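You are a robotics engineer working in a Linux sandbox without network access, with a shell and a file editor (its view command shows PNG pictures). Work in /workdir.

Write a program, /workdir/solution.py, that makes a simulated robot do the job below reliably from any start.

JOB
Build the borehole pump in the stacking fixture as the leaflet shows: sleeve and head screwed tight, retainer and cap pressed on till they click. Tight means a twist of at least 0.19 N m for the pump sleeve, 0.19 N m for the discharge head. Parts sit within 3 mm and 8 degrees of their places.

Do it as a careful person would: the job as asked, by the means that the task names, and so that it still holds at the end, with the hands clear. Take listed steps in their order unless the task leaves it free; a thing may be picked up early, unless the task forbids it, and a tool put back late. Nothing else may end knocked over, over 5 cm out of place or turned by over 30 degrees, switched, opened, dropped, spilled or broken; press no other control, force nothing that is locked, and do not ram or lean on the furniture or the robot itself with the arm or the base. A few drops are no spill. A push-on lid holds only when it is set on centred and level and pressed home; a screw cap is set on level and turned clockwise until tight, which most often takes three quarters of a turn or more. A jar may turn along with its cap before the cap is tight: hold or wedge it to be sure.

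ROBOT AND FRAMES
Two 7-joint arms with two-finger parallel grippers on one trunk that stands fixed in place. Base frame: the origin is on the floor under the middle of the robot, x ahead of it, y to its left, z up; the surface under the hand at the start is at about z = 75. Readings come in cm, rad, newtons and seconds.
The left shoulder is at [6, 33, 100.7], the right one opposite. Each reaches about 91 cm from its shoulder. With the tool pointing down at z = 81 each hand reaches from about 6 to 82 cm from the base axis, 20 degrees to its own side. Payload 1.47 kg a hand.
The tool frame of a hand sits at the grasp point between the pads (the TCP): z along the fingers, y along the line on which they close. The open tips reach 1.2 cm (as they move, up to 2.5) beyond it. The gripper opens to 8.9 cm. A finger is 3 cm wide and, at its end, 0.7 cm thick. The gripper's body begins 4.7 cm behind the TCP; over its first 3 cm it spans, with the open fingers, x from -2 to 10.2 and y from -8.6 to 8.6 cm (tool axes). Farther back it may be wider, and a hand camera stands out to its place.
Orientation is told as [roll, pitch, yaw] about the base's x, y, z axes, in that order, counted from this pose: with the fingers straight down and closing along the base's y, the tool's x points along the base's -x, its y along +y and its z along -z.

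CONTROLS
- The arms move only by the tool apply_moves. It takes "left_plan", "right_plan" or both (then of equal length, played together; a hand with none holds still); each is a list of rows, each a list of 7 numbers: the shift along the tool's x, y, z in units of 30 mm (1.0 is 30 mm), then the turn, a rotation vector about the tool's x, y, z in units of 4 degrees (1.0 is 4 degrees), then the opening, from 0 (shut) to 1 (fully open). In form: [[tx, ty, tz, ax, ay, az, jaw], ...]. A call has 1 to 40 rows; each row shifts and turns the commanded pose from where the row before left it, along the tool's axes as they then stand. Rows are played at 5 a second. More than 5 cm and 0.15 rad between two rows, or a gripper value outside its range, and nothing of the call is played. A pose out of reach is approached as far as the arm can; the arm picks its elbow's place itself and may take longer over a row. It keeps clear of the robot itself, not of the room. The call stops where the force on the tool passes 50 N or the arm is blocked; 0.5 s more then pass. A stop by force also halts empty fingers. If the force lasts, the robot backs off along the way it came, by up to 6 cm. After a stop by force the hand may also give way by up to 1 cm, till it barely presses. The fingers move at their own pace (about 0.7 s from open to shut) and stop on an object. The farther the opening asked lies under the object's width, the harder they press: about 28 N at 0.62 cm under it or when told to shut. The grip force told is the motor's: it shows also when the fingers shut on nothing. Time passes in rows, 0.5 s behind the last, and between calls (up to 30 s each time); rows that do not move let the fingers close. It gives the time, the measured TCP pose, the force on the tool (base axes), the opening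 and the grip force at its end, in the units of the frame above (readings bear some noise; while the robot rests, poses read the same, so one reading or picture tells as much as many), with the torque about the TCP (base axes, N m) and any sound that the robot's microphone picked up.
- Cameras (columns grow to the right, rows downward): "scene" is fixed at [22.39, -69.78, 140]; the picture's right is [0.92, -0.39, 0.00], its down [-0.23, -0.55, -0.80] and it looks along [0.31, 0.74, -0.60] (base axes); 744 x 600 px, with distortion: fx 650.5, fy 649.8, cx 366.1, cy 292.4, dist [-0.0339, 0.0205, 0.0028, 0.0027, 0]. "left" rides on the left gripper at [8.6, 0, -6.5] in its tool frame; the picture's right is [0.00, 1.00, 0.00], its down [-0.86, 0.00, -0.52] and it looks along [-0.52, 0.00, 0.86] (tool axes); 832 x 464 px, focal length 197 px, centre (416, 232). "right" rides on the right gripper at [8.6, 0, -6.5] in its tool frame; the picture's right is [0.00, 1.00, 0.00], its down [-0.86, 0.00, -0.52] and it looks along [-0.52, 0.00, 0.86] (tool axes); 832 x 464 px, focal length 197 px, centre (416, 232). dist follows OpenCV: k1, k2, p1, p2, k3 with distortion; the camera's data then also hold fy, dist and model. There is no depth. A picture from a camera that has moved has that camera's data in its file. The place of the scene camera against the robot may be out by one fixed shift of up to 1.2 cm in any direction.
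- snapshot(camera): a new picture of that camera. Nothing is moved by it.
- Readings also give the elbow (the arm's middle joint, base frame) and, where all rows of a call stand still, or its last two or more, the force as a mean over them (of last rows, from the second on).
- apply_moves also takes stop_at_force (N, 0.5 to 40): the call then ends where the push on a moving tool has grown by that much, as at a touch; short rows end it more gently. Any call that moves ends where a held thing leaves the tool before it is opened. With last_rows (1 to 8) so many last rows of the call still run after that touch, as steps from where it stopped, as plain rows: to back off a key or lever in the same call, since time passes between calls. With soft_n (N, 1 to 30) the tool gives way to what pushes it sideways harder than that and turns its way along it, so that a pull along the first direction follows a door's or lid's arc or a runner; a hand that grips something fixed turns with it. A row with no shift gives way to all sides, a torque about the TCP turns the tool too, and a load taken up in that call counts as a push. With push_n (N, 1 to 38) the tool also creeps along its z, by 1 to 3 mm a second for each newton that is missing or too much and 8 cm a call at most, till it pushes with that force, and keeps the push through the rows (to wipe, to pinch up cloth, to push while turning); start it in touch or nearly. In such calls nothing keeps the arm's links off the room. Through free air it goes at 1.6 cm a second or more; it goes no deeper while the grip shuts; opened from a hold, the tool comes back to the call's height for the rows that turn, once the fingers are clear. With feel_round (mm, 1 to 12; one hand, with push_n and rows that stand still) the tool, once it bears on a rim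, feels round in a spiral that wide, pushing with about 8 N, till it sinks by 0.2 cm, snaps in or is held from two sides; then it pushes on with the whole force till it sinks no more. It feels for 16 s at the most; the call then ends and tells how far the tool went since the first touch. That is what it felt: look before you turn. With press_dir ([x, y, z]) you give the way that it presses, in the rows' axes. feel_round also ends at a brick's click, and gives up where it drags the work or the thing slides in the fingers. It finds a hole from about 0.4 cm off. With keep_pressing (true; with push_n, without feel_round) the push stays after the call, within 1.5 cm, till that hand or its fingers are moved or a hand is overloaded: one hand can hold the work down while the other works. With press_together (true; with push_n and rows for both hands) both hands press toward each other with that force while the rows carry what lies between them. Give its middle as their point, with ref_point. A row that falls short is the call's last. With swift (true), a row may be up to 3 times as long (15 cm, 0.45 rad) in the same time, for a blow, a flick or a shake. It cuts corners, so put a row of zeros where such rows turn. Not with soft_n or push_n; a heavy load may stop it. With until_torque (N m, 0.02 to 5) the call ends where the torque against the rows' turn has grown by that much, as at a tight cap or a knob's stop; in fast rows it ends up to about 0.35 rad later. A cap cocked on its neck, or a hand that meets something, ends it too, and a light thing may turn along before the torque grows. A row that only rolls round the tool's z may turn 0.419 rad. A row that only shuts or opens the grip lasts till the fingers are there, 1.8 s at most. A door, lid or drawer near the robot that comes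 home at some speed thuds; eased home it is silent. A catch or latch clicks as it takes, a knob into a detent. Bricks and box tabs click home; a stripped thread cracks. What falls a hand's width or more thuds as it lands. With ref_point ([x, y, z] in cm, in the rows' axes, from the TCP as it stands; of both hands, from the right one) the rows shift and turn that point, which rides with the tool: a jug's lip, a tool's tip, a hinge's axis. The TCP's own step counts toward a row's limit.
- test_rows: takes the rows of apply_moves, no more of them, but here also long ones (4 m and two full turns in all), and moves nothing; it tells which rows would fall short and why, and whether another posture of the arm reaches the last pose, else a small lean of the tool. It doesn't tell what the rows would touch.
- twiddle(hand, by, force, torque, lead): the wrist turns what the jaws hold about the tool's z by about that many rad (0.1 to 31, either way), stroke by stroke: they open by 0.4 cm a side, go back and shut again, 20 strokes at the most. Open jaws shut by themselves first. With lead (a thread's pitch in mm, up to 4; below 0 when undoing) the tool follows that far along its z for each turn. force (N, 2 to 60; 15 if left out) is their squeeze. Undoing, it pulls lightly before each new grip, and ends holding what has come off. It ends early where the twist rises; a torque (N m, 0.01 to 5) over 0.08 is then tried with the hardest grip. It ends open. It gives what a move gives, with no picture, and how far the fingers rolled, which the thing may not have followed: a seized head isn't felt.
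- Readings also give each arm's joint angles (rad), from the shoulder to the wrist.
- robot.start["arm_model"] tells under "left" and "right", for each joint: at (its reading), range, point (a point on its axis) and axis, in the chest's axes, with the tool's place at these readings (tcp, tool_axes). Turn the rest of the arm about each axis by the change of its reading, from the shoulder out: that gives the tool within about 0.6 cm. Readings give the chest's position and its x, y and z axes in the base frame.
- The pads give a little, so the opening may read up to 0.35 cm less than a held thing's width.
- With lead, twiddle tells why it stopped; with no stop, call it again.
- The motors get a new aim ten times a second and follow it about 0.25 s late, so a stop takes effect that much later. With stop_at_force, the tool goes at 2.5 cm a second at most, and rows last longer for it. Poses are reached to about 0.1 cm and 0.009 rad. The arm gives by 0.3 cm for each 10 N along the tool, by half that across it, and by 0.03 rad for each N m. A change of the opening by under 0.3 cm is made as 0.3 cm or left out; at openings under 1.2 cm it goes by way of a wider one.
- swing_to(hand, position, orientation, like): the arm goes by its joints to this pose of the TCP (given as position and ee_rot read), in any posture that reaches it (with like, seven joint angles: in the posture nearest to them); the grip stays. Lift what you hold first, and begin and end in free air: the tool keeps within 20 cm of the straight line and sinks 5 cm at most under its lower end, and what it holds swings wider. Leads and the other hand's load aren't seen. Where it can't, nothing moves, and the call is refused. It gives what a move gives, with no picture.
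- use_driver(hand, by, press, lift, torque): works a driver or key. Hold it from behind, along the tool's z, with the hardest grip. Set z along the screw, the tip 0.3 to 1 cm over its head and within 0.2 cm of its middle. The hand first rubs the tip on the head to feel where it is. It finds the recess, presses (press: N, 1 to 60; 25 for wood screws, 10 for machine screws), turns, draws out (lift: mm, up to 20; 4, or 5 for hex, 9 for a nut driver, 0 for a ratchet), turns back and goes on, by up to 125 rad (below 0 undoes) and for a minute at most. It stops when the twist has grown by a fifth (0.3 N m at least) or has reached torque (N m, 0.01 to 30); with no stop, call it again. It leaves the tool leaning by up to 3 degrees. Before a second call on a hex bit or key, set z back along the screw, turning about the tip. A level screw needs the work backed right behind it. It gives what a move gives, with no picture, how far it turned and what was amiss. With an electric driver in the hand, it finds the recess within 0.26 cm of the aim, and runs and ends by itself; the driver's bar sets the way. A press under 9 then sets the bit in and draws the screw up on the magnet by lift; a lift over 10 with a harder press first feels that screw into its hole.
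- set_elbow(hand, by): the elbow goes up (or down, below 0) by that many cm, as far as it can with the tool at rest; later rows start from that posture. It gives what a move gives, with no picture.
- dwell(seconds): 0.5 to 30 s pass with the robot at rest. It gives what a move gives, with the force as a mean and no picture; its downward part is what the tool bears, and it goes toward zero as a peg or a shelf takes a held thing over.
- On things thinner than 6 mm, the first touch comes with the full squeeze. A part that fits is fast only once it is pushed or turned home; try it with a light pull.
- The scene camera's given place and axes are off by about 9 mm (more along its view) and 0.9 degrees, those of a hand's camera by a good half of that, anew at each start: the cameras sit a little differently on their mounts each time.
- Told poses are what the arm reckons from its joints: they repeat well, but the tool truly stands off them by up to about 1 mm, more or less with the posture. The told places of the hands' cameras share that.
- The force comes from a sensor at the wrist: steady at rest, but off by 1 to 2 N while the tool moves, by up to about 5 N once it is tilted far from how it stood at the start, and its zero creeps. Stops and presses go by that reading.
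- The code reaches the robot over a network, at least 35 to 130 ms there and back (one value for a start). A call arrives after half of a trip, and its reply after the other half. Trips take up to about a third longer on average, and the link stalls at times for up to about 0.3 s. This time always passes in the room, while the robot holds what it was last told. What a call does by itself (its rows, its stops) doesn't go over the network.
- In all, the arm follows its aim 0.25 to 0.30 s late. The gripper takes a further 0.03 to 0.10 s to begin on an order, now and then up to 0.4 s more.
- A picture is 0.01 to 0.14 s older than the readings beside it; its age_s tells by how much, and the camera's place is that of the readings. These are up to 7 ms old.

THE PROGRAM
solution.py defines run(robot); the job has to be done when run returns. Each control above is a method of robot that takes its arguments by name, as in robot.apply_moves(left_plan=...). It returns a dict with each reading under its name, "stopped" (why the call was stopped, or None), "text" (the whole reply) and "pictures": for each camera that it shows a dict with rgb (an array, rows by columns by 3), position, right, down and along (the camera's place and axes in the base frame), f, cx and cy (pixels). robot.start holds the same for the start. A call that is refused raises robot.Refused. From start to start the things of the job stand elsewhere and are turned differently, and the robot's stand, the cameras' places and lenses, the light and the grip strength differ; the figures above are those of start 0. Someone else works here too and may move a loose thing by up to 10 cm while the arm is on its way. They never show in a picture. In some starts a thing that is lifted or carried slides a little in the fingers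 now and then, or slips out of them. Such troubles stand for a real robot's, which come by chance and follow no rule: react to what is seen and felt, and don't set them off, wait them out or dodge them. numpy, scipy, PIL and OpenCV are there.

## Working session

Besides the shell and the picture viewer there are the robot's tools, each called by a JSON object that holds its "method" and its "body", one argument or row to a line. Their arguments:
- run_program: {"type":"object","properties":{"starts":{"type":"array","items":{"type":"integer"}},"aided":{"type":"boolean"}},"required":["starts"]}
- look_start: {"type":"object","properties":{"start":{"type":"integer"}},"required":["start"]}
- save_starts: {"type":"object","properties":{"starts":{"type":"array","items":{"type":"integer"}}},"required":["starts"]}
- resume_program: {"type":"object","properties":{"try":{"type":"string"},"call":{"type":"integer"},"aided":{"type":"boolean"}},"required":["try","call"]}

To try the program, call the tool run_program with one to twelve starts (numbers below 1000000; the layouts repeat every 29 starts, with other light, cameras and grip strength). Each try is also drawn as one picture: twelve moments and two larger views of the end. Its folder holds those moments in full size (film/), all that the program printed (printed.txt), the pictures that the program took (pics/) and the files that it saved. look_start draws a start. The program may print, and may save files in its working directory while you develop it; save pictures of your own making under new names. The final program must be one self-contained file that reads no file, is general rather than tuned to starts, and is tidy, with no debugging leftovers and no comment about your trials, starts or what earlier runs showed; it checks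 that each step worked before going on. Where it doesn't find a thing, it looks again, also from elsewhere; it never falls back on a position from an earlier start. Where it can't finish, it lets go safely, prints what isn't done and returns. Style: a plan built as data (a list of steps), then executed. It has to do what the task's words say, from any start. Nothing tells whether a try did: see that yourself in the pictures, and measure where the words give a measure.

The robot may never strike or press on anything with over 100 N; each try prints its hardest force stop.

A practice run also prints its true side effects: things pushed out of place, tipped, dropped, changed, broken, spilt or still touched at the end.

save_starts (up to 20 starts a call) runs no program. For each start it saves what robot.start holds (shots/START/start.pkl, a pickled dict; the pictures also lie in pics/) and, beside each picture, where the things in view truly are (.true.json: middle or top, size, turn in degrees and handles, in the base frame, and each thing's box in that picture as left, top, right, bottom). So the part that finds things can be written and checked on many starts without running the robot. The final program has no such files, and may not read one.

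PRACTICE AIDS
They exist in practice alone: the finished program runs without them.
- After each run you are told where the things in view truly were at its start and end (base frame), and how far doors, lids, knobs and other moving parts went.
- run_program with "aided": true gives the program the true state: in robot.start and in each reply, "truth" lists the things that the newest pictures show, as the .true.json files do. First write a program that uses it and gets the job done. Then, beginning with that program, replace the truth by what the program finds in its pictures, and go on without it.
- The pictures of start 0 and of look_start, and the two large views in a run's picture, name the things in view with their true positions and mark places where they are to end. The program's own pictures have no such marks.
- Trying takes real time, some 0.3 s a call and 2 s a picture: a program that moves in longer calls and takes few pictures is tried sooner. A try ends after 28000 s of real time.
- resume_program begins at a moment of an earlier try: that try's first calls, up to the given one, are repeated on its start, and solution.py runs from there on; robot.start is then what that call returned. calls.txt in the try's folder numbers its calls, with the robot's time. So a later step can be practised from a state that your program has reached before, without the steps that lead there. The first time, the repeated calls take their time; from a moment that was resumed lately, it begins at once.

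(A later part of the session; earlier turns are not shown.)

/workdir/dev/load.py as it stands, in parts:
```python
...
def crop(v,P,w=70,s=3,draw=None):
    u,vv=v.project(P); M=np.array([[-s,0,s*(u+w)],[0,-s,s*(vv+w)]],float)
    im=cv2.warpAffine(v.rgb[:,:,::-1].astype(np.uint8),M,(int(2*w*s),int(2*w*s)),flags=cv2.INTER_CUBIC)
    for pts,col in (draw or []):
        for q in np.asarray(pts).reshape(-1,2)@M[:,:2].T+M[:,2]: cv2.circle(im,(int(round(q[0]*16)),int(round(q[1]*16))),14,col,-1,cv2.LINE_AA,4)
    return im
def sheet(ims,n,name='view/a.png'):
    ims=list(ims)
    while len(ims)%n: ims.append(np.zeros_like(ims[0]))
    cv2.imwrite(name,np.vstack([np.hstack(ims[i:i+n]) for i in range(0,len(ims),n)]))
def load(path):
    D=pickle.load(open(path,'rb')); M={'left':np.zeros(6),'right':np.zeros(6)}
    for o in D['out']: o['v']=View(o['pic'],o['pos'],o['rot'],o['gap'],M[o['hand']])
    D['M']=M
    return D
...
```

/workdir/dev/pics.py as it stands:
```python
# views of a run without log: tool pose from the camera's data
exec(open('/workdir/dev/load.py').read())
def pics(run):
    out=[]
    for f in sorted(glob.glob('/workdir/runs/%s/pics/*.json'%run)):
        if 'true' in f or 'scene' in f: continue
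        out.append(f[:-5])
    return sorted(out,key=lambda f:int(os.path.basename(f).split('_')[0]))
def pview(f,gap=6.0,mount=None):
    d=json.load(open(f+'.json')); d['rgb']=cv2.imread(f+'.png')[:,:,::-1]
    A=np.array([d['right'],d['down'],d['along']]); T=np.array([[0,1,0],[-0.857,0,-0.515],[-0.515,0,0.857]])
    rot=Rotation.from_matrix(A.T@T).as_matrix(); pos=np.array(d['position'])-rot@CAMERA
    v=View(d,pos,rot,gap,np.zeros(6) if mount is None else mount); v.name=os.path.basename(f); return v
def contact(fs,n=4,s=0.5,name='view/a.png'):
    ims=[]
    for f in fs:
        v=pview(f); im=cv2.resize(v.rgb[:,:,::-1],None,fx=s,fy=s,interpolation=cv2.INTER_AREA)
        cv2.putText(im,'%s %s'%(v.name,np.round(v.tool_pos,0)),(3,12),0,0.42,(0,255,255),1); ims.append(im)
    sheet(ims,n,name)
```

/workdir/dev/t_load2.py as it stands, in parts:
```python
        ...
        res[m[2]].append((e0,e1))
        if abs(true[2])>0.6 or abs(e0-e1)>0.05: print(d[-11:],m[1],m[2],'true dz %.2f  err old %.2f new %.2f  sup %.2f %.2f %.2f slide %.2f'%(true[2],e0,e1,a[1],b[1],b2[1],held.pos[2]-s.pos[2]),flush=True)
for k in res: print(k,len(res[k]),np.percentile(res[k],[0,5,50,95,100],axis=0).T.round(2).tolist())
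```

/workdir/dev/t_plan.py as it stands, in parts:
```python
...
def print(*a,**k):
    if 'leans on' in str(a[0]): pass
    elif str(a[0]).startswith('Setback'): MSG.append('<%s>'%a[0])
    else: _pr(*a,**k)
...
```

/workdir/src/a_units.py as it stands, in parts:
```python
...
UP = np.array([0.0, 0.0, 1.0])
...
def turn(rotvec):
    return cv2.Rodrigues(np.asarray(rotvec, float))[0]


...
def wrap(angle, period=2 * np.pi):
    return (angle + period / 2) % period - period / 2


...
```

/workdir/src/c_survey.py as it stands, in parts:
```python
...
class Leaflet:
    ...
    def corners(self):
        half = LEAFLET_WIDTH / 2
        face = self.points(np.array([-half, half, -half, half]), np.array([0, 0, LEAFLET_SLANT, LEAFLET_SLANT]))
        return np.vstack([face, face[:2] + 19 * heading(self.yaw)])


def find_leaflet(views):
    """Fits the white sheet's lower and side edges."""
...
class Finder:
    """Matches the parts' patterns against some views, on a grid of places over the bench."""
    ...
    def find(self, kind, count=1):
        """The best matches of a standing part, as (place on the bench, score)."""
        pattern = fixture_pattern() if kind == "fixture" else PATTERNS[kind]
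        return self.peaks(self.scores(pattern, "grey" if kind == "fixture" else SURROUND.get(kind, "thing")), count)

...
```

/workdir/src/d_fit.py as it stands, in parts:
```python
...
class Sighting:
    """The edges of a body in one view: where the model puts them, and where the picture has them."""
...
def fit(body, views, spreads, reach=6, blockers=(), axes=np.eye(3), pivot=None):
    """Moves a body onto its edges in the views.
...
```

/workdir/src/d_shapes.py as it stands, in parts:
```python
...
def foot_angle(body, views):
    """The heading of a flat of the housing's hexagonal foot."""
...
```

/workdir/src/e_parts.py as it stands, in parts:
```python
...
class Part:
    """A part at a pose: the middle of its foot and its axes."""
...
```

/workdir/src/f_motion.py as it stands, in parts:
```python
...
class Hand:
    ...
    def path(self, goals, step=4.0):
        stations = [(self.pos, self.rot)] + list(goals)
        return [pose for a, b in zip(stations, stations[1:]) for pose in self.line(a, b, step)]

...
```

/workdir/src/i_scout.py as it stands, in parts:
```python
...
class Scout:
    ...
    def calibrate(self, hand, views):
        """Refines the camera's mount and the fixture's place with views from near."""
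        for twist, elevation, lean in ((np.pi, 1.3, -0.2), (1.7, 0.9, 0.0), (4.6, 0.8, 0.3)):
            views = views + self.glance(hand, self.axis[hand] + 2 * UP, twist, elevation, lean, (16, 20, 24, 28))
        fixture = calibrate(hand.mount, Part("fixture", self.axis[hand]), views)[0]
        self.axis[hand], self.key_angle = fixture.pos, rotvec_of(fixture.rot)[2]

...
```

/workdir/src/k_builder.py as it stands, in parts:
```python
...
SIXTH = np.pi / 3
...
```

View /workdir/view/a.png

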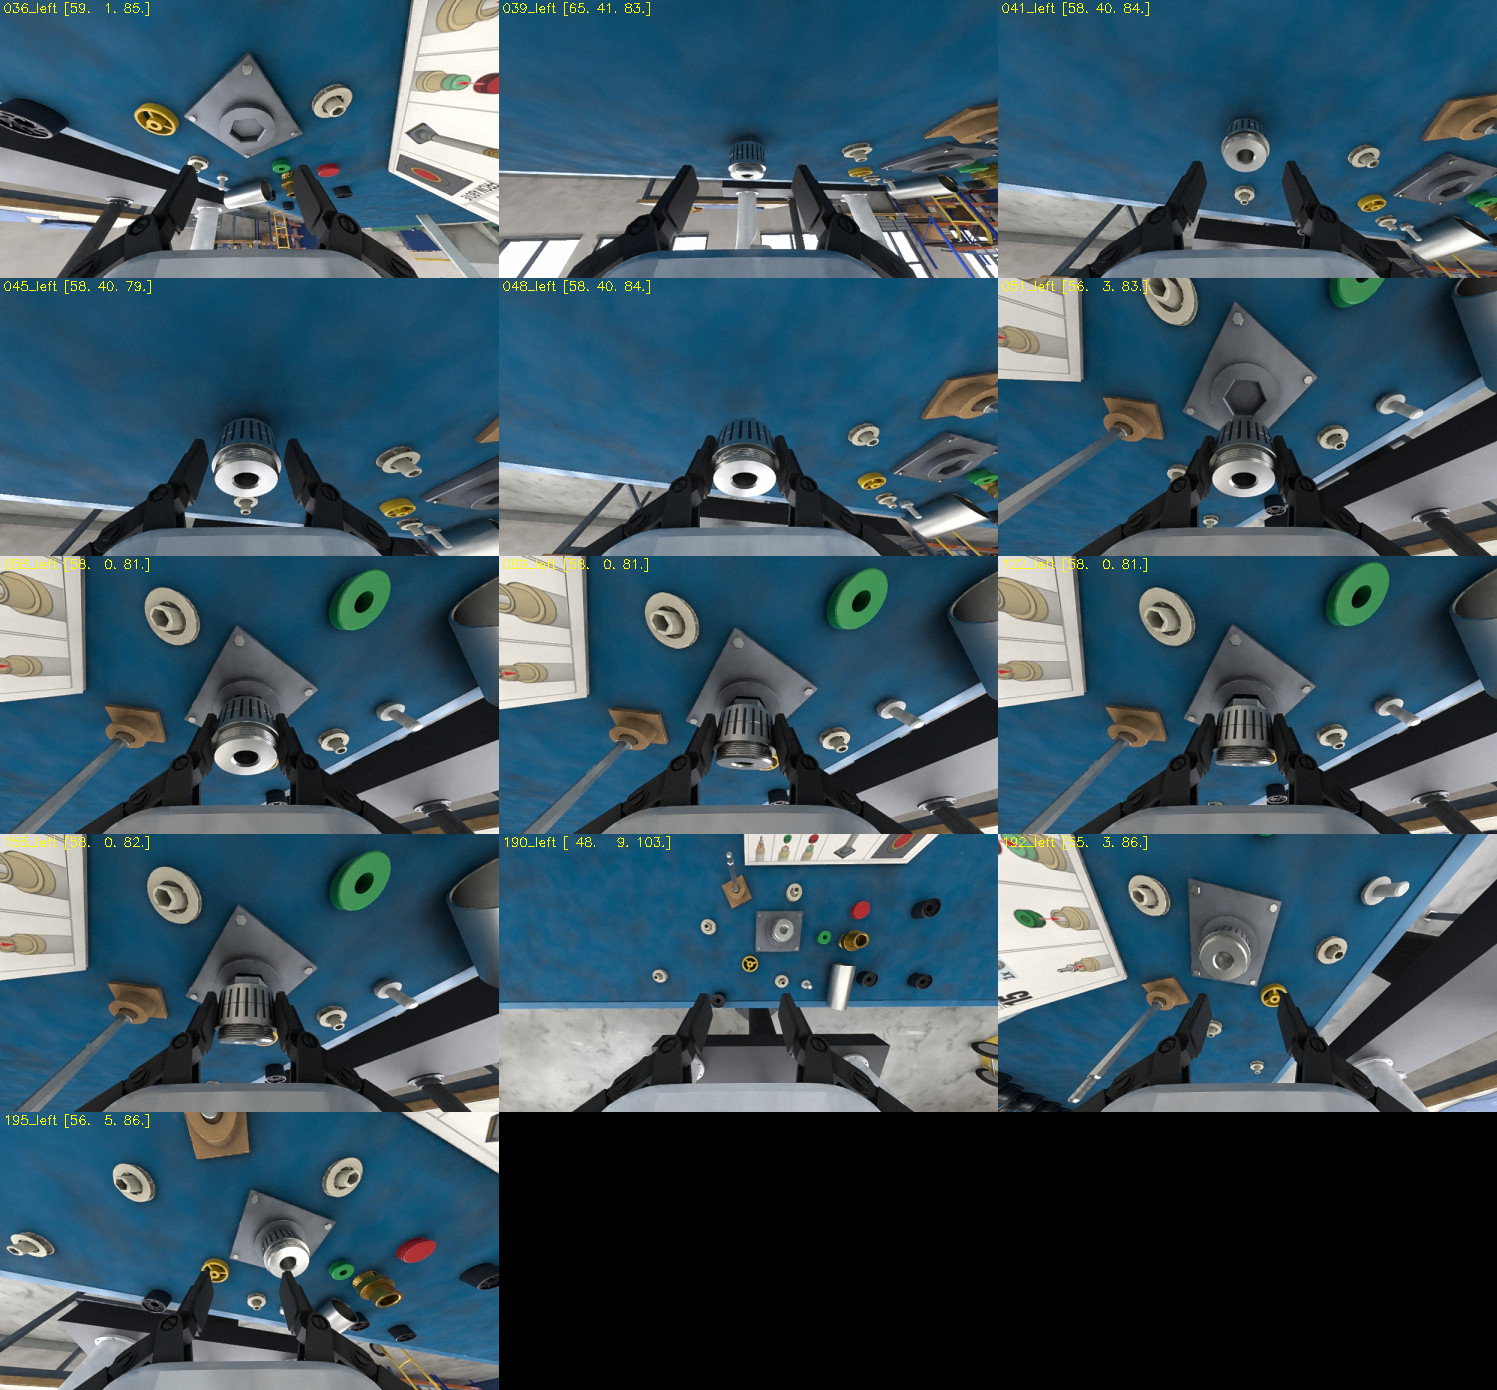

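```bash
cd /workdir && cat src/e_parts.py; sed -n 1,60p src/d_shapes.py
```

```text
# ---------------------------------------------------------------- the parts

@dataclass(frozen=True)
class Kind:
    """A kind of part: its outline, how it is held and how it can come to rest."""
    pieces: tuple            # convex pieces of its outline, each of (radius, height) from the foot up
    width: float = 0.0       # between the pads, when it stands
    low: float = 0.0         # height over its foot at which the fingertips then end
    band: tuple = ()         # where it is held when it has fallen: width, lowest and highest height
    colour: str = "steel"
    rests: tuple = (0,)      # tilts in degrees

    @cached_property
    def outline(self):
        return np.vstack(self.pieces)

    @cached_property
    def height(self):
        return self.outline[:, 1].max()

    @cached_property
    def radius(self):
        return self.outline[:, 0].max()

    @cached_property
    def play(self):
        """How far it can slide down in the fingers and still be held."""
        return max(0.5, self.height - self.low - 1.0)

    @cached_property
    def surface(self):
        points = []
        for piece in self.pieces:
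            outline = [(0, piece[0][1]), *piece, (0, piece[-1][1])]
            for (r0, z0), (r1, z1) in zip(outline, outline[1:]):
                for share in np.linspace(0, 1, int(np.hypot(r1 - r0, z1 - z0) / 0.9) + 2)[1:]:
                    radius = r0 + share * (r1 - r0)
                    points.append(ring(radius, z0 + share * (z1 - z0), int(radius * 7) + 4))
        return np.vstack(points)

    @cached_property
    def sections(self):
        """Radius and height of some cuts through it."""
        cuts = []
        for piece in self.pieces:
            radii, heights = np.transpose(piece)
            count = int(np.ptp(heights) / 1.5) + 2
            levels = heights[0] + np.ptp(heights) * (np.arange(count) + 0.5) / count
            cuts += [(np.interp(z, heights, radii), z) for z in levels]
        return cuts


KINDS = {
    "housing": Kind(([(2.3, 0), (2.8, 1.2), (2.8, 4.5), (2.4, 5.6)],),
                    5.55, 2.0, (5.55, 2.4, 3.4), "steel", (0, 90, 180)),
    "shaft": Kind(([(0.9, 0), (0.9, 2.5)], [(0.55, 2.5), (0.55, 12.2), (0.4, 13.8)]),
                  1.05, 9.6, (1.05, 9.6, 9.6), "steel", (0, 92, 103, 80)),
    "impeller": Kind(([(2.0, 0), (2.0, 1.0)], [(0.8, 1.0), (0.8, 2.4)]),
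                     1.56, 1.2, (3.95, 0.5, 0.5), "white", (0, 90, 131, 180)),
    "diffuser": Kind(([(2.4, 0), (2.4, 2.4)],),
                     4.8, 0.45, (4.8, 1.2, 1.2), "black", (0, 90, 180)),
    "bearing": Kind(([(2.4, 0), (2.4, 1.2), (0.9, 1.6)],),
                    4.71, 0.25, (4.71, 0.6, 0.6), "yellow", (0, 90, 165, 180)),
    "sleeve": Kind(([(2.7, 0), (2.7, 13.4)],),
                   5.35, 8.5, (5.35, 3.4, 10.0), "steel", (0, 90)),
    "head": Kind(([(2.4, 0), (2.8, 1.55), (2.8, 2.8)], [(2.0, 2.8), (2.0, 5.0)]),
                 3.96, 3.05, (5.55, 2.2, 2.2), "yellow", (0, 90, 110, 180)),
    "poppet": Kind(([(1.1, 0), (1.4, 0.55), (1.4, 0.95)], [(0.6, 0.95), (0.6, 3.7)]),
                   1.2, 2.7, (2.75, 0.75, 0.75), "white", (0, 107)),
    "retainer": Kind(([(1.4, 0), (1.8, 0.6), (1.8, 1.8)],),
                     3.55, 0.85, (3.55, 1.1, 1.1), "green", (0, 90, 180)),
    "cap": Kind(([(2.15, 0), (2.15, 1.3)],),
                4.23, 0.3, (4.23, 0.55, 0.55), "red", (0, 90, 180)),
    "fixture": Kind(([(3.8, 1.0), (3.8, 2.2)],)),
    "block": Kind(([(4.2, 0), (4.2, 0.6)], [(1.9, 0.6), (1.9, 2.4)])),
}
SHAFT_IN_BLOCK = 0.6
SPINS = np.radians(np.arange(0, 360, 15))


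@dataclass(eq=False)
class Part:
    """A part at a pose: the middle of its foot and its axes."""
    kind: str
    pos: np.ndarray
    rot: np.ndarray = field(default_factory=lambda: np.eye(3))
    tried: list = field(default_factory=list)    # the tool's axes in each attempt to take it

    @classmethod
    def resting(cls, kind, spot, tilt=0.0, yaw=0.0):
        """A part that rests with its middle over a spot, its top tilted toward a heading."""
        part = cls(kind, np.zeros(3), turn(yaw * UP) @ turn([0, tilt, 0]))
        part.pos = spot - part.spot
        return part

    @property
    def shape(self):
        return SHAPES[self.kind]

    @property
    def size(self):
        return KINDS[self.kind]

    @property
    def tilt(self):
        return float(np.arccos(np.clip(self.rot[2, 2], -1, 1)))

    @property
    def yaw(self):
        return float(np.arctan2(self.rot[1, 2], self.rot[0, 2]))

    @property
    def upright(self):
        return bool(self.rot[2, 2] > 0.9)

    @property
    def lying(self):
        return bool(abs(self.rot[2, 2]) < 0.9)

    @property
    def width(self):
        return self.size.width if self.upright else self.size.band[0]

    @property
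    def middle(self):
        return self.world(self.size.height / 2 * UP)

    @property
    def top(self):
        return float(self.surface()[:, 2].max())

    @property
    def spot(self):
        """The place under its middle, at the height of its lowest point."""
        return np.r_[self.middle[:2], self.pos[2] + (self.size.outline @ [-np.sin(self.tilt), np.cos(self.tilt)]).min()]

    def local(self, points):
        return (points - self.pos) @ self.rot

    def world(self, points):
        return self.pos + np.asarray(points, float) @ self.rot.T

    def moved(self, change):
        return Part(self.kind, self.pos + change[:3], turn(change[3:6]) @ self.rot)

    def swung(self, angle):
        return Part(self.kind, self.middle + turn(angle * UP) @ (self.pos - self.middle), turn(angle * UP) @ self.rot)

    def reversed(self):
        return Part(self.kind, self.world(self.size.height * UP), self.rot @ turn([0, np.pi, 0]))

    def become(self, other):
        self.pos, self.rot = other.pos, other.rot

    def surface(self):
        return self.world(self.size.surface)

    def hulls(self):
        return [self.world(np.vstack([ring(r, z) for r, z in piece])) for piece in self.size.pieces]

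    def boxes(self):
        heights = np.linspace(0, self.size.height, int(self.size.height / 2) + 2)
        slices = [self.world(np.vstack([ring(self.size.radius, a), ring(self.size.radius, b)]))
                  for a, b in zip(heights, heights[1:])]
        return np.array([(points.min(0), points.max(0)) for points in slices])

    def pattern(self):
        """Points that show the part's colour in this pose, and pairs of points around it."""
        inside = self.world(np.vstack([ring(0.75 * r, z, 6) for r, z in self.size.sections]))
        surface, ways = self.surface(), ring(1, 0, 8)
        around = [surface[(surface @ way).argmax()] + 0.7 * way for way in ways]
        if self.lying:
            around += [self.world([0, side * (r + 0.8), z]) for r, z in self.size.sections for side in (-1, 1)]
        around = np.array(around) * [1, 1, 0]
        return [(self.size.colour, inside)], outline_pairs(around, around + surface[:, 2].max() * UP)

    def grips(self, lean):
        """The ways to hold this part with this lean, as (spin, lean, lower)."""
        lowers = (0.0, 1.8, 3.6, 5.4) if self.lying and self.kind == "shaft" else (0.0,)
        return [(spin, lean, lower) for spin in ((0.0, np.pi) if self.lying else SPINS) for lower in lowers]

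    def grasp(self, spin, lean, lower):
        """The tool's pose that holds this part: spun about its axis, leant against it, and that much lower on it."""
        rot, tip = attitude(spin, lean), tip_reach(self.width)
        tool = self.rot @ rot
        if self.upright:
            along = -np.sign(rot[2, 0]) * min(0.5, abs(lean))
            height = self.size.low + (1.5 - abs(along)) * abs(np.sin(lean))
            return self.world(height * UP) - tool @ [along, 0, tip], tool
        # As far inside the pads as their lowest corner allows over what the part rests on.
        centre = self.world((self.size.band[2 if np.cos(lean) > 0 else 1] - lower) * UP)
        spare, sine, cosine = centre[2] - self.spot[2] - 0.18, max(abs(tool[2, 0]), 1e-3), max(-tool[2, 2], 1e-3)
        depth = min(max(1.0, self.size.radius - 0.9), max(spare / 2, spare - 1.5 * sine) / cosine)
        inset = min(1.5, (spare - depth * cosine) / sine + 0.01 / sine)
        return centre - tool @ [-np.sign(tool[2, 0]) * (1.5 - inset), 0, tip - depth], tool


SHAPES = {
    "fixture": Shape([(2.6, 3.8, 1, 2.2)], [(3.78, 2.17), (3.8, 1.0)], [(3.8, 1, 2.2)],
                     rectangle(5.5, 6.5, 1.0) + rectangle(5.5, 6.5, 0.0) + hexagon(4.48, 2.2),
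                     [((-5.5, -6.5, 0), (5.5, 6.5, 1))]),
    "housing": Shape([(0, 2.8, 1.2, 3.0), (1.0, 2.8, 3.0, 4.5), (1.0, 2.45, 4.4, 5.45), (1.1, 2.28, 5.3, 5.6)],
                     [(2.8, 1.21), (2.81, 4.5), (2.28, 5.59), (1.09, 5.59)], [(2.79, 1.2, 4.5)]),
    "housing foot": Shape([(0, 1.95, 0, 1.2), (0, 2.8, 1.2, 4.5)],
                          lines=hexagon(4.0, 0.0) + [(a, a + 1.2 * UP) for a, _ in hexagon(4.0, 0.0)]),
    "impeller": Shape([(0, 2, 0.05, 0.2), (1.2, 2, 0.85, 1), (0.6, 0.8, 0, 2.36)],
                      [(2.02, 0.08), (2.02, 0.98), (1.19, 1.02), (0.8, 2.35)], [(0.81, 1, 2.3)], under=[(0.62, 0.0)]),
    "diffuser": Shape([(2.1, 2.39, 0.03, 2.38), (0.85, 2.39, 1.6, 2.0)],
                      [(2.38, 0.04), (2.39, 2.36), (0.83, 2.0)], [(2.38, 0, 2.4)], under=[(2.12, 0.0), (0.9, 1.55)]),
    "bearing": Shape([(2.05, 2.4, 0.03, 1.16), (0.43, 0.9, 0, 1.6)],
                     [(2.41, 0.05), (2.41, 1.14), (2.04, 1.22), (0.91, 1.6), (0.42, 1.61)], [(2.41, 0, 1.2)],
                     under=[(2.04, 0.0), (0.91, 0.0), (0.45, 0.0)]),
    "poppet": Shape([(0, 1.1, 0.03, 0.55), (0, 1.38, 0.55, 0.95), (0, 0.6, 0.1, 3.57)],
                    [(1.39, 0.95), (1.39, 0.55), (1.11, 0.05), (0.5, 3.66)], [(0.61, 1.0, 3.5)]),
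    "stem tip": Shape([(0, 0.6, -2.7, -0.1)], [(0.5, 0.0), (0.61, -0.1)]),
    "retainer": Shape([(0.65, 1.4, 0.03, 0.65), (0.65, 1.8, 0.62, 1.78)],
                      [(1.81, 0.63), (1.8, 1.75), (0.63, 1.81), (1.41, 0.05)], [(1.8, 0.6, 1.75)],
                      under=[(0.7, 0.0)]),
    "head": Shape([(1.5, 2.4, 0.12, 1.6), (1.0, 2.78, 1.55, 2.78), (1.45, 2.0, 2.7, 4.97)],
                  [(2.77, 1.55), (2.8, 2.77), (2.0, 4.97), (1.45, 4.96), (2.42, 0.14)],
                  [(1.99, 2.8, 4.95), (2.79, 1.6, 2.75)], under=[(1.85, 0.0)]),
    "block": Shape([(0.95, 1.9, 0, 2.4), (0, 3.0, 0, 0.6)]),
    "cap": Shape([(1.85, 2.15, 0.05, 1.28), (0, 2.15, 1.0, 1.28)], [(2.17, 0.06), (2.16, 1.27)], [(2.17, 0.05, 1.25)],
                 under=[(1.85, 0.02), (1.82, 1.0)]),
    "sleeve": Shape([(2.5, 2.7, 0, 13.4)], [(2.7, 0), (2.7, 13.4), (2.5, 13.4)], [(2.7, 0, 13.4)],
                    under=[(2.5, 0)]),
    "shaft": Shape([(0, 0.9, 0, 2.5), (0, 0.55, 0, 12.2), (0, 0.4, 0, 13.68)],
                   [(0.9, 2.5), (0.9, 0.05), (0.38, 13.68)], [(0.58, 2.7, 12.0), (0.4, 12.3, 13.6), (0.9, 0.1, 2.4)]),
}


def bore_angle(body, view):
    """The heading of a flat of an impeller's hexagonal bore."""
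    angles = np.arange(72) * np.pi / 36
    points = body.pos + (np.linspace(0.52, 0.68, 5)[:, None, None] * heading(angles) + 2.4 * UP) @ body.rot.T
    brightness = view.sample(view.rgb.astype(np.float32), view.project(points)).sum((0, 2))
    return np.angle((brightness * np.exp(6j * angles)).sum()) / 6


def foot_angle(body, views):
    """The heading of a flat of the housing's hexagonal foot."""
    angles = np.radians(np.arange(0, 60, 1.5))
    scores = np.zeros(len(angles))
    for view in views:
        for i, angle in enumerate(angles):
            guess = Part("housing foot", body.pos, body.rot @ turn(angle * UP))
            sighting = Sighting(view, guess)
            scores[i] += sighting.strength(view.project(guess.pos + sighting.local @ guess.rot.T)).sum()
    return angles[ndimage.gaussian_filter1d(scores, 1.0, mode="wrap").argmax()]
```

```bash
cd /workdir && cat dev/load.py; grep -n "def fit" -A62 src/d_fit.py | head -120
```

```text
import sys,time,pickle,glob,json; sys.path.insert(0,'dev')
exec(''.join(open(f).read() for f in sorted(glob.glob('/workdir/src/*.py'))))
np.set_printoptions(precision=3,suppress=True,linewidth=160)
def crop(v,P,w=70,s=3,draw=None):
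    u,vv=v.project(P); M=np.array([[-s,0,s*(u+w)],[0,-s,s*(vv+w)]],float)
    im=cv2.warpAffine(v.rgb[:,:,::-1].astype(np.uint8),M,(int(2*w*s),int(2*w*s)),flags=cv2.INTER_CUBIC)
    for pts,col in (draw or []):
        for q in np.asarray(pts).reshape(-1,2)@M[:,:2].T+M[:,2]: cv2.circle(im,(int(round(q[0]*16)),int(round(q[1]*16))),14,col,-1,cv2.LINE_AA,4)
    return im
def sheet(ims,n,name='view/a.png'):
    ims=list(ims)
    while len(ims)%n: ims.append(np.zeros_like(ims[0]))
    cv2.imwrite(name,np.vstack([np.hstack(ims[i:i+n]) for i in range(0,len(ims),n)]))
def load(path):
    D=pickle.load(open(path,'rb')); M={'left':np.zeros(6),'right':np.zeros(6)}
    for o in D['out']: o['v']=View(o['pic'],o['pos'],o['rot'],o['gap'],M[o['hand']])
    D['M']=M
    return D
def true_pos(o,kind):
    c=[t for t in o['truth'] if t['name'].endswith(kind)]
    if not c: return None
    t=min(c,key=lambda t:np.linalg.norm(np.array(t['centre'][:2])-o['pos'][:2]))
    return np.array(t['centre'][:2]+[75.]),np.radians(t['yaw'])
def overlay(v,b,w=70,s=3,blockers=(),at=None):
    g=Sighting(v,b,blockers)
    px=v.project(b.pos+g.local@b.rot.T)
    return crop(v,b.pos+b.rot[:,2]*1.5 if at is None else at,w,s,[(px,(0,0,255)),(g.found[g.weights>0.3],(0,255,0))])
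def calib(D):
    D['fix']={}
    for h in ('left','right'):
        vs=[o['v'] for o in D['out'] if o['tag']=='fixture' and o['hand']==h]
        b,q=calibrate(D['M'][h],Body(SHAPES['fixture'],D['F']),vs); D['fix'][h]=b
        print(h,len(vs),D['M'][h],b.pos,rotvec_of(b.rot),round(q,2))
import re,os
class Run:
        s.path='/workdir/runs/'+path; s.R=pickle.load(open(s.path+'/replies.pkl','rb')); s.M={'left':np.zeros(6),'right':np.zeros(6)}; s.axis={}
        s.log=open(s.path+'/log.txt').read().split('\n')
        for l in s.log:
            m=re.match(r'\[(\d+) .*calib n\d+ (\[.*?\]) fixture (\[.*?\])',l)
            if m:
                n=int(m[1]); h=[r for r in s.R[:n+1] if r[0]=='snapshot'][-1][1]['camera']; s.M[h][:]=eval(m[2]); s.axis[h]=np.array(eval(m[3]))
    def shots(s): return [i for i,r in enumerate(s.R) if r[0]=='snapshot']
    def view(s,n,h=None):
        name,kw,r=s.R[n]; h=h or kw['camera']; pic=dict(r['pictures'][h])
        k=sum(1 for q in s.R[1:n+1] if not isinstance(q[2],str))
        fs=sorted(glob.glob(s.path+'/pics/*_%s.png'%h)); idx=[i for i,q in enumerate(s.R) if not isinstance(q[2],str) and h in q[2]['pictures']].index(n)
        pic['rgb']=cv2.imread(fs[idx])[:,:,::-1]
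        truth=r.get('truth'); r=[q[2] for q in s.R[:n+1] if not isinstance(q[2],str) and h+'_position' in q[2]][-1]
        v=View(pic,np.array(r[h+'_position']),Rotation.from_euler('xyz',r[h+'_ee_rot']).as_matrix()@TOOL_DOWN,r[h+'_finger_gap'],s.M[h]); v.truth=truth; v.hand=h
        return v
130:def fit(body, views, spreads, reach=6, blockers=(), axes=np.eye(3), pivot=None):
131-    """Moves a body onto its edges in the views.
132-
133-    spreads: how far it is expected to be off, as shifts along and turns about the given axes; 0 where it is fixed.
134-    Returns the moved body and the share of its edges that the pictures bear out.
135-    """
136-    spreads = np.asarray(spreads, float)
137-    basis = np.kron(np.eye(2), axes) * spreads
138-    if pivot is not None:
139-        basis[:3] += np.cross(basis[3:].T, body.pos - pivot).T
140-    basis = basis[:, spreads > 0]
141-    amounts, moved = np.zeros(basis.shape[1]), body
142-    for search in (reach, 0, 0):
143-        sightings = [Sighting(view, moved, blockers, search) for view in views]
144-
145-        def residuals(x):
146-            guess = body.moved(basis @ x)
147-            if search:
148-                return np.concatenate([s.misses(guess) * np.sqrt(s.weights) * 0.5 for s in sightings] + [0.5 * x])
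149-            return np.concatenate([robust(s.misses(guess), s.weights) for s in sightings] + [0.7 * x])
150-
151-        amounts = optimize.least_squares(residuals, amounts, max_nfev=20).x
152-        moved = body.moved(basis @ amounts)
153-    counts = [len(s.local) + 1e-6 for s in sightings]
154-    return moved, float(np.average([s.support(moved) for s in sightings], weights=counts))
155-
156-
157-def evidence(body, views, blockers=()):
158-    """How many more of a body's edge points the views bear out than they deny."""
159-    sightings = [Sighting(view, body, blockers) for view in views]
160-    return sum((s.support(body) - 0.5) * len(s.local) for s in sightings)
161-
162-
163-def borne_out(body, support, views):
164-    """Whether the views show a fitted part, by its colour and its edges. Black on black shows few edges."""
165-    colour, points = body.pattern()[0][0]
166-    shares = [np.average(view.sample(view.colour(colour), view.project(points)),
167-                         weights=view.sample(view.free_mask(2), view.project(points)) + 0.01) for view in views]
168-    return support > 0.85 or (max(shares) > 0.2 and support > {"diffuser": 0.4, "impeller": 0.62}.get(body.kind, 0.5))
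169-
170-
171-def calibrate(mount, fixture, views):
172-    """Finds the error of a hand camera's mount, and the fixture's place as that arm reckons it."""
173-    spreads = np.array([0.5, 0.5, 0.5, 0.01, 0.01, 0.01])
174-    free = np.eye(6)[:, [0, 1, 5]]
175-    state, moved = np.r_[mount, 0, 0, 0], fixture
176-    for search in (16, 8, 3, 0, 0):
177-        sightings = [Sighting(view, moved, (), search) for view in views]
178-
179-        def residuals(x):
180-            guess = fixture.moved(free @ x[6:])
181-            misses = [s.misses(guess, x[:6]) * (0.25 if search else 1) for s in sightings]
182-            return np.concatenate([robust(m, s.weights) for m, s in zip(misses, sightings)] + [x[:6] / spreads])
183-
184-        state = optimize.least_squares(residuals, state, x_scale=np.r_[spreads, 1, 1, 0.05], max_nfev=30).x
185-        mount[:], moved = state[:6], fixture.moved(free @ state[6:])
186-    return moved, float(np.median([s.support(moved) for s in sightings]))
```

```bash
cd /workdir && cat dev/t_132.py | head -60; cat src/i_scout.py | sed -n 1,200p; ls runs | sed 's/_start.*//' | uniq -c | tr '\n' ' '
```

```text
exec(open('/workdir/dev/pics.py').read())
def survey_of(run,verbose=True):
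    fs=pics(run); M={'left':np.zeros(6),'right':np.zeros(6)}
    V=[pview(f,8.9,M[f.split('_')[-1]]) for f in fs[:6]]
    leaflet=find_leaflet(V[:2]); spot=Finder(V[:2],(30,-25),(80,35),[leaflet.corners()]).find('fixture')[0][0]; ax=[]
    for h in M:
        f,sup=calibrate(M[h],Part('fixture',spot),[v for v in V if v.name.endswith(h)]); ax.append(f.pos)
    b=Bench(leaflet,Part('fixture',np.mean(ax,0)))
    return b,V[2:],M
if __name__=='__main__':
    b,V,M=survey_of('027_start132')
    finder=b.finder(V,None,0)
    for kind in ('diffuser',):
        for sc,p in b.laid_out(finder,kind,7):
            best=sorted(V,key=lambda v:-v.worth(p.surface()))[:2]; q,sup=b.sight(p,best,reach=3)
            print(kind,p.pos,'%.2f %.2f'%(sc,sup),[v.name for v in best])
    b.search(V,[s.kind for s in PLAN]); print(len(b.loose),[(p.kind,np.round(p.middle[:2],1).tolist()) for p in b.loose if p.kind=='diffuser'])
    P=np.array([33.6,-23.8,75.])
    for v in V:
        px=v.project(P+ring(1.6,2.3)); red,g,bl=cv2.split(v.smooth()); ob=(bl>1.8*red+15)&(bl>g)
        print(v.name,v.sample(v.smooth(),px).mean(0),'unit',np.median(bl[ob]),'black',v.sample(v.colour('black'),px).mean())


# ---------------------------------------------------------------- moving about and looking

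CAMERA = np.array([8.6, 0.0, -6.5])
LOOKOUTS = np.array([(-3, 8), (-3, -8), (0, 32), (0, -32), (12, 34), (12, -34), (-12, 44), (-12, -44)], float)


class Scout:
    """Moves the hands about, one at a time, and keeps up with where things are."""

    def __init__(self, robot):
        self.robot = robot
        self.hands = [Hand(robot, name) for name in ("left", "right")]
        self.active = self.hands[1]
        self.bench = None
        self.axis = {}          # the fixture's middle as each arm reckons it
        self.key_angle = 0.0    # heading of a flat of the hexagon that the next keyed part has to match

    def other(self, hand):
        return self.hands[hand is self.hands[0]]

    def hand_for(self, place):
        return self.hands[int(place[1] < self.bench.fixture.pos[1])]

    def obstacles(self, hand):
        return np.vstack([self.bench.obstacles(), *self.other(hand).hulls()])

    def travel(self, hand, pos, rot):
        """Takes the hand to a pose by a free way."""
        front = max(self.bench.fixture.pos[0] - 12, 38.0)
        hubs = [(front, y) for y in (self.bench.fixture.pos[1], pos[1], hand.pos[1])]
        stations = hand.route(pos, rot, self.obstacles(hand), hubs)
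        stopped = hand.play(hand.path(stations) + stations[-1:])
        if stopped:
            raise Setback("the %s hand was stopped on its way: %s" % (hand.name, stopped))

    def park(self, hand):
        pos = np.array([max(32.0, self.bench.fixture.pos[0] - 16), hand.chain.side * 52.0, BENCH_Z + 28])
        self.travel(hand, pos, attitude(hand.chain.bearing(pos) + np.pi))
        hand.raise_elbow()

    def use(self, hand):
        """Makes this the working hand; the other one is first parked."""
        if hand is not self.active:
            self.park(self.active)
        self.active = hand

    def look(self, hand):
        view = hand.view_of(self.robot.snapshot(camera=hand.name))
        view.screens = self.other(hand).hulls()
        return view

    def look_from(self, hand, poses):
        """A picture from the first of these poses that the hand can go to, as a list of one or none."""
        for pos, rot in poses:
            self.use(hand)
            try:
                self.travel(hand, pos, rot)
            except NoWay:
                continue
            return [self.look(hand)]
        return []

    def glance(self, hand, target, twist, elevation, lean, distances, spread=0.8, size=4.5):
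        """A picture from near of a target, with nothing beyond its own size in the line of sight."""
        self.use(hand)
        obstacles, boxes = self.obstacles(hand), hand.boxes()

        def vantages():
            for distance in distances:
                for aside in sorted(np.arange(-spread, spread + 0.01, spread / 4), key=abs):
                    yaw = hand.chain.bearing(target) + twist + aside
                    rot, sight = attitude(yaw, lean), np.sin(elevation) * UP - np.cos(elevation) * heading(yaw)
                    pos, along = target + distance * sight - rot @ CAMERA, (obstacles - target) @ sight
                    hiding = (along > size) & (along < distance) & (obstacles[:, 2] > BENCH_Z + 1.5) \
                        & (np.linalg.norm(np.cross(obstacles - target, sight), axis=1) < 1.5)
                    if not hiding.any() and headroom(pos, rot, boxes, obstacles) > 1.0 \
                            and hand.reaches(pos, rot, obstacles):
                        yield pos, rot

        return self.look_from(hand, vantages())

    def glances(self, hand, part, elevation):
        """Pictures from near of a part that is not among the known things, from two sides."""
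        self.bench.loose.append(part)
        try:
            return [view for twist in (2.3, 4.0) for view in self.glance(
                hand, part.middle, twist, elevation, 0.0, (17, 21, 25, 29), size=max(4.5, part.size.height / 2 + 1))]
        finally:
            self.bench.loose.remove(part)

    def overview(self, hand, offset):
        """A picture from high over a place of the bench, given against the fixture."""
        eye, fixed = self.bench.fixture.pos + np.r_[offset, 37.0], self.bench.fixed
        yaws = [np.pi * (1 + hand.chain.side / 2), np.pi]
        rots = [attitude(yaw, lean) for lean in (-0.3, -0.55) for yaw in yaws[::1 if abs(offset[1]) > 15 else -1]]
        poses = [(eye - rot @ CAMERA, rot) for rot in rots]
        return self.look_from(hand, (pose for pose in poses
                                     if hand.reaches(*pose, fixed) and clearance(*pose, hand.boxes(), fixed) > 2))

    def missing(self):
        """The kinds of the parts that are neither built in, nor held, nor known on the bench."""
        kinds = [step.kind for step in PLAN]
        for part in self.bench.built + self.bench.loose + [hand.load for hand in self.hands if hand.load]:
            if part.kind in kinds:
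                kinds.remove(part.kind)
        return kinds

    def lay_out(self, views):
        leaflet = find_leaflet(views)
        spot = Finder(views, (30, -25), (80, 35), [leaflet.corners()]).find("fixture")[0][0]
        self.bench = Bench(leaflet, Part("fixture", spot))

    def survey(self):
        """Finds the leaflet, the fixture and the parts, and the errors of the cameras' mounts."""
        seen = {hand: [hand.view_of(self.robot.start)] for hand in self.hands}
        for hand in self.hands:
            hand.unwind()
        for _ in range(3):
            self.lay_out(seen[self.hands[0]] + seen[self.hands[1]])
            supports = []
            for hand in self.hands:
                for ahead, aside in ((0, 32), (-3, 8)):
                    seen[hand] += self.overview(hand, (ahead, hand.chain.side * aside))
                hand.mount[:] = 0
                fixture, support = calibrate(hand.mount, self.bench.fixture, seen[hand])
                self.axis[hand] = fixture.pos
                supports.append(support)
            if min(supports) > 0.5:
                break
        else:
            raise Trouble("the fixture is not to be seen")
        self.bench = Bench(self.bench.leaflet, Part("fixture", np.mean(list(self.axis.values()), 0)))
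        self.bench.search([view for hand in self.hands for view in seen[hand][1:]], self.missing())
        for hand in self.hands[::-1]:
            self.calibrate(hand, seen[hand][1:])

    def calibrate(self, hand, views):
        """Refines the camera's mount and the fixture's place with views from near."""
        for twist, elevation, lean in ((np.pi, 1.3, -0.2), (1.7, 0.9, 0.0), (4.6, 0.8, 0.3)):
            views = views + self.glance(hand, self.axis[hand] + 2 * UP, twist, elevation, lean, (16, 20, 24, 28))
        fixture = calibrate(hand.mount, Part("fixture", self.axis[hand]), views)[0]
        self.axis[hand], self.key_angle = fixture.pos, rotvec_of(fixture.rot)[2]

    def look_for(self, kind, offset, views, checked):
        """Looks over a place of the bench for the missing parts, and for one of this kind that may have fallen."""
        for view in self.overview(self.hands[int(offset[1] < 0)], offset):
            views.append(view)
            self.bench.refresh(view)
        self.bench.search(views[-1:], [other for other in self.missing() if other not in self.bench.dropped])
        if kind in self.bench.dropped:
            self.seek_fallen(kind, views[-2:], checked)

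    def catch_up(self):
        """Looks once over each place from which a part has gone missing."""
        for kind in list(self.bench.last_seen):
            offset = self.bench.last_seen.pop(kind)
            if kind in self.missing():
                self.look_for(kind, offset, [], [])

    def scour(self, kind):
        """Looks from place after place while a part of a kind is missing. Returns the doubtful finds."""
        views, checked, last = [], [], self.bench.last_seen.pop(kind, np.zeros(2))
        self.catch_up()
        for offset in [last] + sorted(LOOKOUTS, key=lambda offset: np.linalg.norm(offset - last)):
            if kind in self.missing():
                self.look_for(kind, offset, views, checked)
        if kind in self.missing():
            self.seek_fallen(kind, views, checked)
        return checked

    def seek(self, kind):
        """The loose parts of a kind."""
        doubtful = self.scour(kind)
        if not self.bench.parts(kind):
            part, support = max(doubtful, key=lambda one: one[1], default=(None, 0))
            if support < 0.42:
                raise Trouble("the %s is not to be seen" % kind)
            self.bench.add(part)
        return self.bench.parts(kind)

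    def seek_fallen(self, kind, views, checked):
        """Inspects the likeliest places, not yet checked, where the views seem to show this kind of part."""
        fresh = (part for part in self.bench.suspects(views, kind)
                 if all(np.linalg.norm(part.middle - other.middle) > 3 for other, _ in checked))
        for part, support in map(self.inspect, islice(fresh, 2)):
            checked.append((part, support))
            if support > 0.55:
                return self.bench.add(part)

    def inspect(self, part):
        """Looks from near at a part that may have fallen. Returns it as it lies, with the share of edges borne out."""
        hand = self.hand_for(part.middle)
        views = self.glances(hand, part, 0.95) or self.glances(self.other(hand), part, 0.95)
        return self.bench.examine(part, views) if views else (part, 0)

    def confirm(self, part, view, reach=7, blockers=()):
        """Sets a loose part to where this view shows it."""
        expected = part.middle
      1 002       1 004       1 005       1 006       3 007       3 008       2 009       2 010       1 011      10 012       1 013       1 014       2 015       8 016       8 017       8 018      12 019       8 020       8 021      10 022      10 023      10 024      10 025      10 026      10 027       2 028       1 029      10 030 
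```

```bash
cd /workdir && ls shots/0 shots/0/pics; python3 - <<'E'
import json
d=json.load(open('/workdir/shots/0/pics/000_scene.true.json'));print(str(d)[:600])
E
cat > dev/t_foot_data.py <<'E'
exec(open('/workdir/dev/pics.py').read())
out=[]
runs=[os.path.basename(r) for r in sorted(glob.glob('runs/0*')) if int(os.path.basename(r)[:3])>=18 and int(os.path.basename(r)[:3])!=29]
for run in runs[int(sys.argv[1])::2]:
    st=int(run.split('start')[1]); T=json.load(open('shots/%d/pics/000_scene.true.json'%(st%29)))
    T=T['things'] if isinstance(T,dict) else T
    t=[x for x in T if 'housing' in x['name']]
    if not t: print(run,'no truth'); continue
    P=np.array(t[0]['centre'][:2]+[75.]); yaw=np.radians(t[0]['yaw'])
    fs=pics(run); hit=None
    for i,f in enumerate(fs[:60]):
        d=json.load(open(f+'.json')); e=np.array(d['position'])-P-0.6*UP
        if abs(e[2]/np.linalg.norm(e)-0.52)<0.08 and np.linalg.norm(e)<29 and np.array(d['along'])@e<-0.9*np.linalg.norm(e) and i>9: hit=i;break
    if hit is None: print(run,'no view'); continue
    h=fs[hit].split('_')[-1]; M={'left':np.zeros(6),'right':np.zeros(6)}
    V=[pview(f,8.9,M[f.split('_')[-1]]) for f in fs[:12]]
    leaflet=find_leaflet(V[:2]); spot=Finder(V[:2],(30,-25),(80,35),[leaflet.corners()]).find('fixture')[0][0]
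    mine=[v for v in V if v.name.endswith(h)]
    f,sup=calibrate(M[h],Part('fixture',spot),mine[:3]); f,sup=calibrate(M[h],f,mine[1:])
    v=pview(fs[hit],8.9,M[h]); p,s=fit(Part('housing',P),[v],(0.4,0.4,0.05,0,0,0),7)
    a=foot_angle(p,[v]); err=np.degrees(wrap(a-yaw,SIXTH))
    print(run,v.name,'sup %.2f %.2f'%(sup,s),p.pos-P,'err %.1f'%err,flush=True)
    out.append(dict(run=run,f=fs[hit],next=fs[hit+1:hit+3],mount=M[h],pos=p.pos,P=P,yaw=yaw,err=err))
pickle.dump(out,open('/tmp/foot%s.pkl'%sys.argv[1],'wb'))
E
export OMP_NUM_THREADS=1 OPENBLAS_NUM_THREADS=1; (python3 dev/t_foot_data.py 0 > /tmp/f0.txt 2>&1 &  python3 dev/t_foot_data.py 1 > /tmp/f1.txt 2>&1; wait); cat /tmp/f0.txt /tmp/f1.txt | sort | awk '{print $1,$NF}' | tr '\n' ';'
```

```text
shots/0:
pics
start.pkl

shots/0/pics:
000_left.json
000_left.png
000_left.true.json
000_right.json
000_right.png
000_right.true.json
000_scene.json
000_scene.png
000_scene.true.json
{'time_s': 0.0, 'things': [{'name': 'intake housing', 'centre': [46.4, 23.5, 77.8], 'size': [5.6, 5.6, 5.6], 'yaw': 50.0, 'tilt': 0, 'foot_top_z': [75.0, 80.6], 'box': [262, 249, 295, 286]}, {'name': 'pump shaft', 'centre': [56.1, 29.0, 82.5], 'size': [1.8, 1.8, 13.8], 'yaw': -69.0, 'tilt': 0, 'foot_top_z': [75.6, 89.4], 'box': [317, 183, 327, 245]}, {'name': 'stage impeller', 'centre': [34.5, 18.3, 76.2], 'size': [4.0, 4.0, 2.4], 'yaw': -118.0, 'tilt': 0, 'foot_top_z': [75.0, 77.4], 'box': [206, 297, 232, 318]}, {'name': 'stage diffuser', 'centre': [61.5, 3.9, 76.2], 'size': [4.8, 4.8, 2.4], 
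018_start1 -28.5;018_start11 3.5;018_start12 -27.5;018_start2 29.0;018_start3 29.5;018_start4 27.5;018_start5 28.0;018_start8 -29.5;019_start13 -28.5;019_start14 29.0;019_start15 26.5;019_start16 -29.0;019_start17 -27.5;019_start18 23.5;019_start19 view;019_start20 29.5;019_start21 28.0;019_start22 -30.0;019_start27 -30.0;019_start9 view;020_start0 29.5;020_start19 -29.5;020_start23 -29.0;020_start24 -28.0;020_start25 -29.5;020_start26 29.0;020_start28 6.5;020_start9 -17.5;021_start1 -27.0;021_start12 -27.5;021_start16 -29.0;021_start2 29.0;021_start22 -28.5;021_start27 -30.0;021_start5 -29.0;021_start9 -19.0;022_start33 29.0;022_start36 -29.5;022_start38 29.0;022_start39 27.0;022_start45 -27.5;022_start47 29.5;022_start48 -28.0;022_start54 -29.5;022_start56 -30.0;022_start57 14.0;023_start33 27.5;023_start38 29.0;023_start45 29.5;023_start57 -29.5;023_start59 -28.5;023_start60 29.0;023_start61 28.0;023_start63 -29.0;023_start64 30.0;023_start66 -29.5;024_start58 29.5;024_start65 -29.5;024_start68 28.5;024_start69 3.5;024_start70 -29.0;024_start71 24.0;024_start72 -29.5;024_start73 28.0;024_start75 -27.5;024_start76 -14.0;025_start106 -29.5;025_start107 29.5;025_start108 13.0;025_start109 -30.0;025_start110 -29.0;025_start111 -29.5;025_start112 -26.5;025_start113 26.0;025_start114 -30.0;025_start115 -29.5;026_start116 -29.0;026_start117 -28.5;026_start118 6.5;026_start119 28.0;026_start120 27.5;026_start121 -27.5;026_start122 -28.5;026_start123 -28.0;026_start124 -29.5;026_start125 29.0;027_start126 -30.0;027_start127 -8.5;027_start128 -29.0;027_start129 -28.5;027_start130 -29.5;027_start131 28.0;027_start132 29.5;027_start133 -27.5;027_start134 28.0;027_start135 -29.5;028_start126 -30.0;028_start132 26.5;030_start136 29.5;030_start137 29.5;030_start138 -28.5;030_start139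 17.5;030_start140 -28.0;030_start141 -26.5;030_start142 27.5;030_start143 -30.0;030_start144 -25.0;030_start145 -29.0;
```

```bash
cd /workdir && cat > dev/t_foot_show.py <<'E'
exec(open('/workdir/dev/pics.py').read())
D=pickle.load(open('/tmp/foot0.pkl','rb'))+pickle.load(open('/tmp/foot1.pkl','rb'))
for d in D: d['e']=np.degrees(wrap(np.radians(d['err']-30),SIXTH))
D.sort(key=lambda d:-abs(d['e']))
ims=[]
for d in D[:17]+[x for x in D if '142' in x['run']]+D[-2:]:
    v=pview(d['f'],8.9,d['mount']); g=Part('housing foot',d['pos'],turn((d['yaw']+np.pi/6)*UP))
    s=Sighting(v,g); im=crop(v,d['pos']+1.5*UP,42,3.5,[])
    im=np.clip(im.astype(float)*1.8,0,255).astype(np.uint8)
    cv2.putText(im,'%s %.0f'%(d['run'],d['e']),(3,14),0,0.5,(0,255,255),1); ims.append(im)
    print(d['run'],round(d['e'],1),d['pos']-d['P'],v.rgb.mean())
sheet(ims,5)
E
python3 dev/t_foot_show.py
```

```text
018_start11 -26.5 [ 0.008 -0.07   0.067] 97.83147605133732
024_start69 -26.5 [ 0.007 -0.076  0.025] 102.24844837947613
026_start118 -23.5 [-1.432  0.122  0.115] 83.91552950237622
020_start28 -23.5 [-0.97  -0.316  0.04 ] 103.96507515473033
027_start127 21.5 [ 0.365  0.075 -0.029] 92.97224265721707
025_start108 -17.0 [-0.172  0.152  0.095] 94.60147960875332
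024_start76 16.0 [ 1.026 -0.614 -0.007] 106.66659845407825
022_start57 -16.0 [-0.617  0.267  0.044] 77.24487369446287
020_start9 12.5 [ 0.049 -0.092  0.079] 94.39253840627764
030_start139 -12.5 [-0.046  0.028  0.101] 110.17840786637932
021_start9 11.0 [ 0.053 -0.086  0.088] 93.88196286472149
019_start18 -6.5 [-0.091 -0.077  0.065] 81.69079406360521
024_start71 -6.0 [-0.141  0.072  0.084] 86.60178613367594
030_start144 5.0 [ 0.17  -0.125  0.116] 86.45029806310787
025_start113 -4.0 [0.06  0.064 0.049] 86.0207159040672
019_start15 -3.5 [ 0.045 -0.002  0.008] 90.36029802856984
028_start132 -3.5 [-0.071  0.059 -0.007] 89.4301468556587
030_start142 -2.5 [-0.041  0.166  0.114] 91.14222238339964
025_start109 0.0 [-0.068 -0.092  0.004] 109.33433838969938
030_start143 0.0 [0.012 0.059 0.057] 79.22927546142795
```

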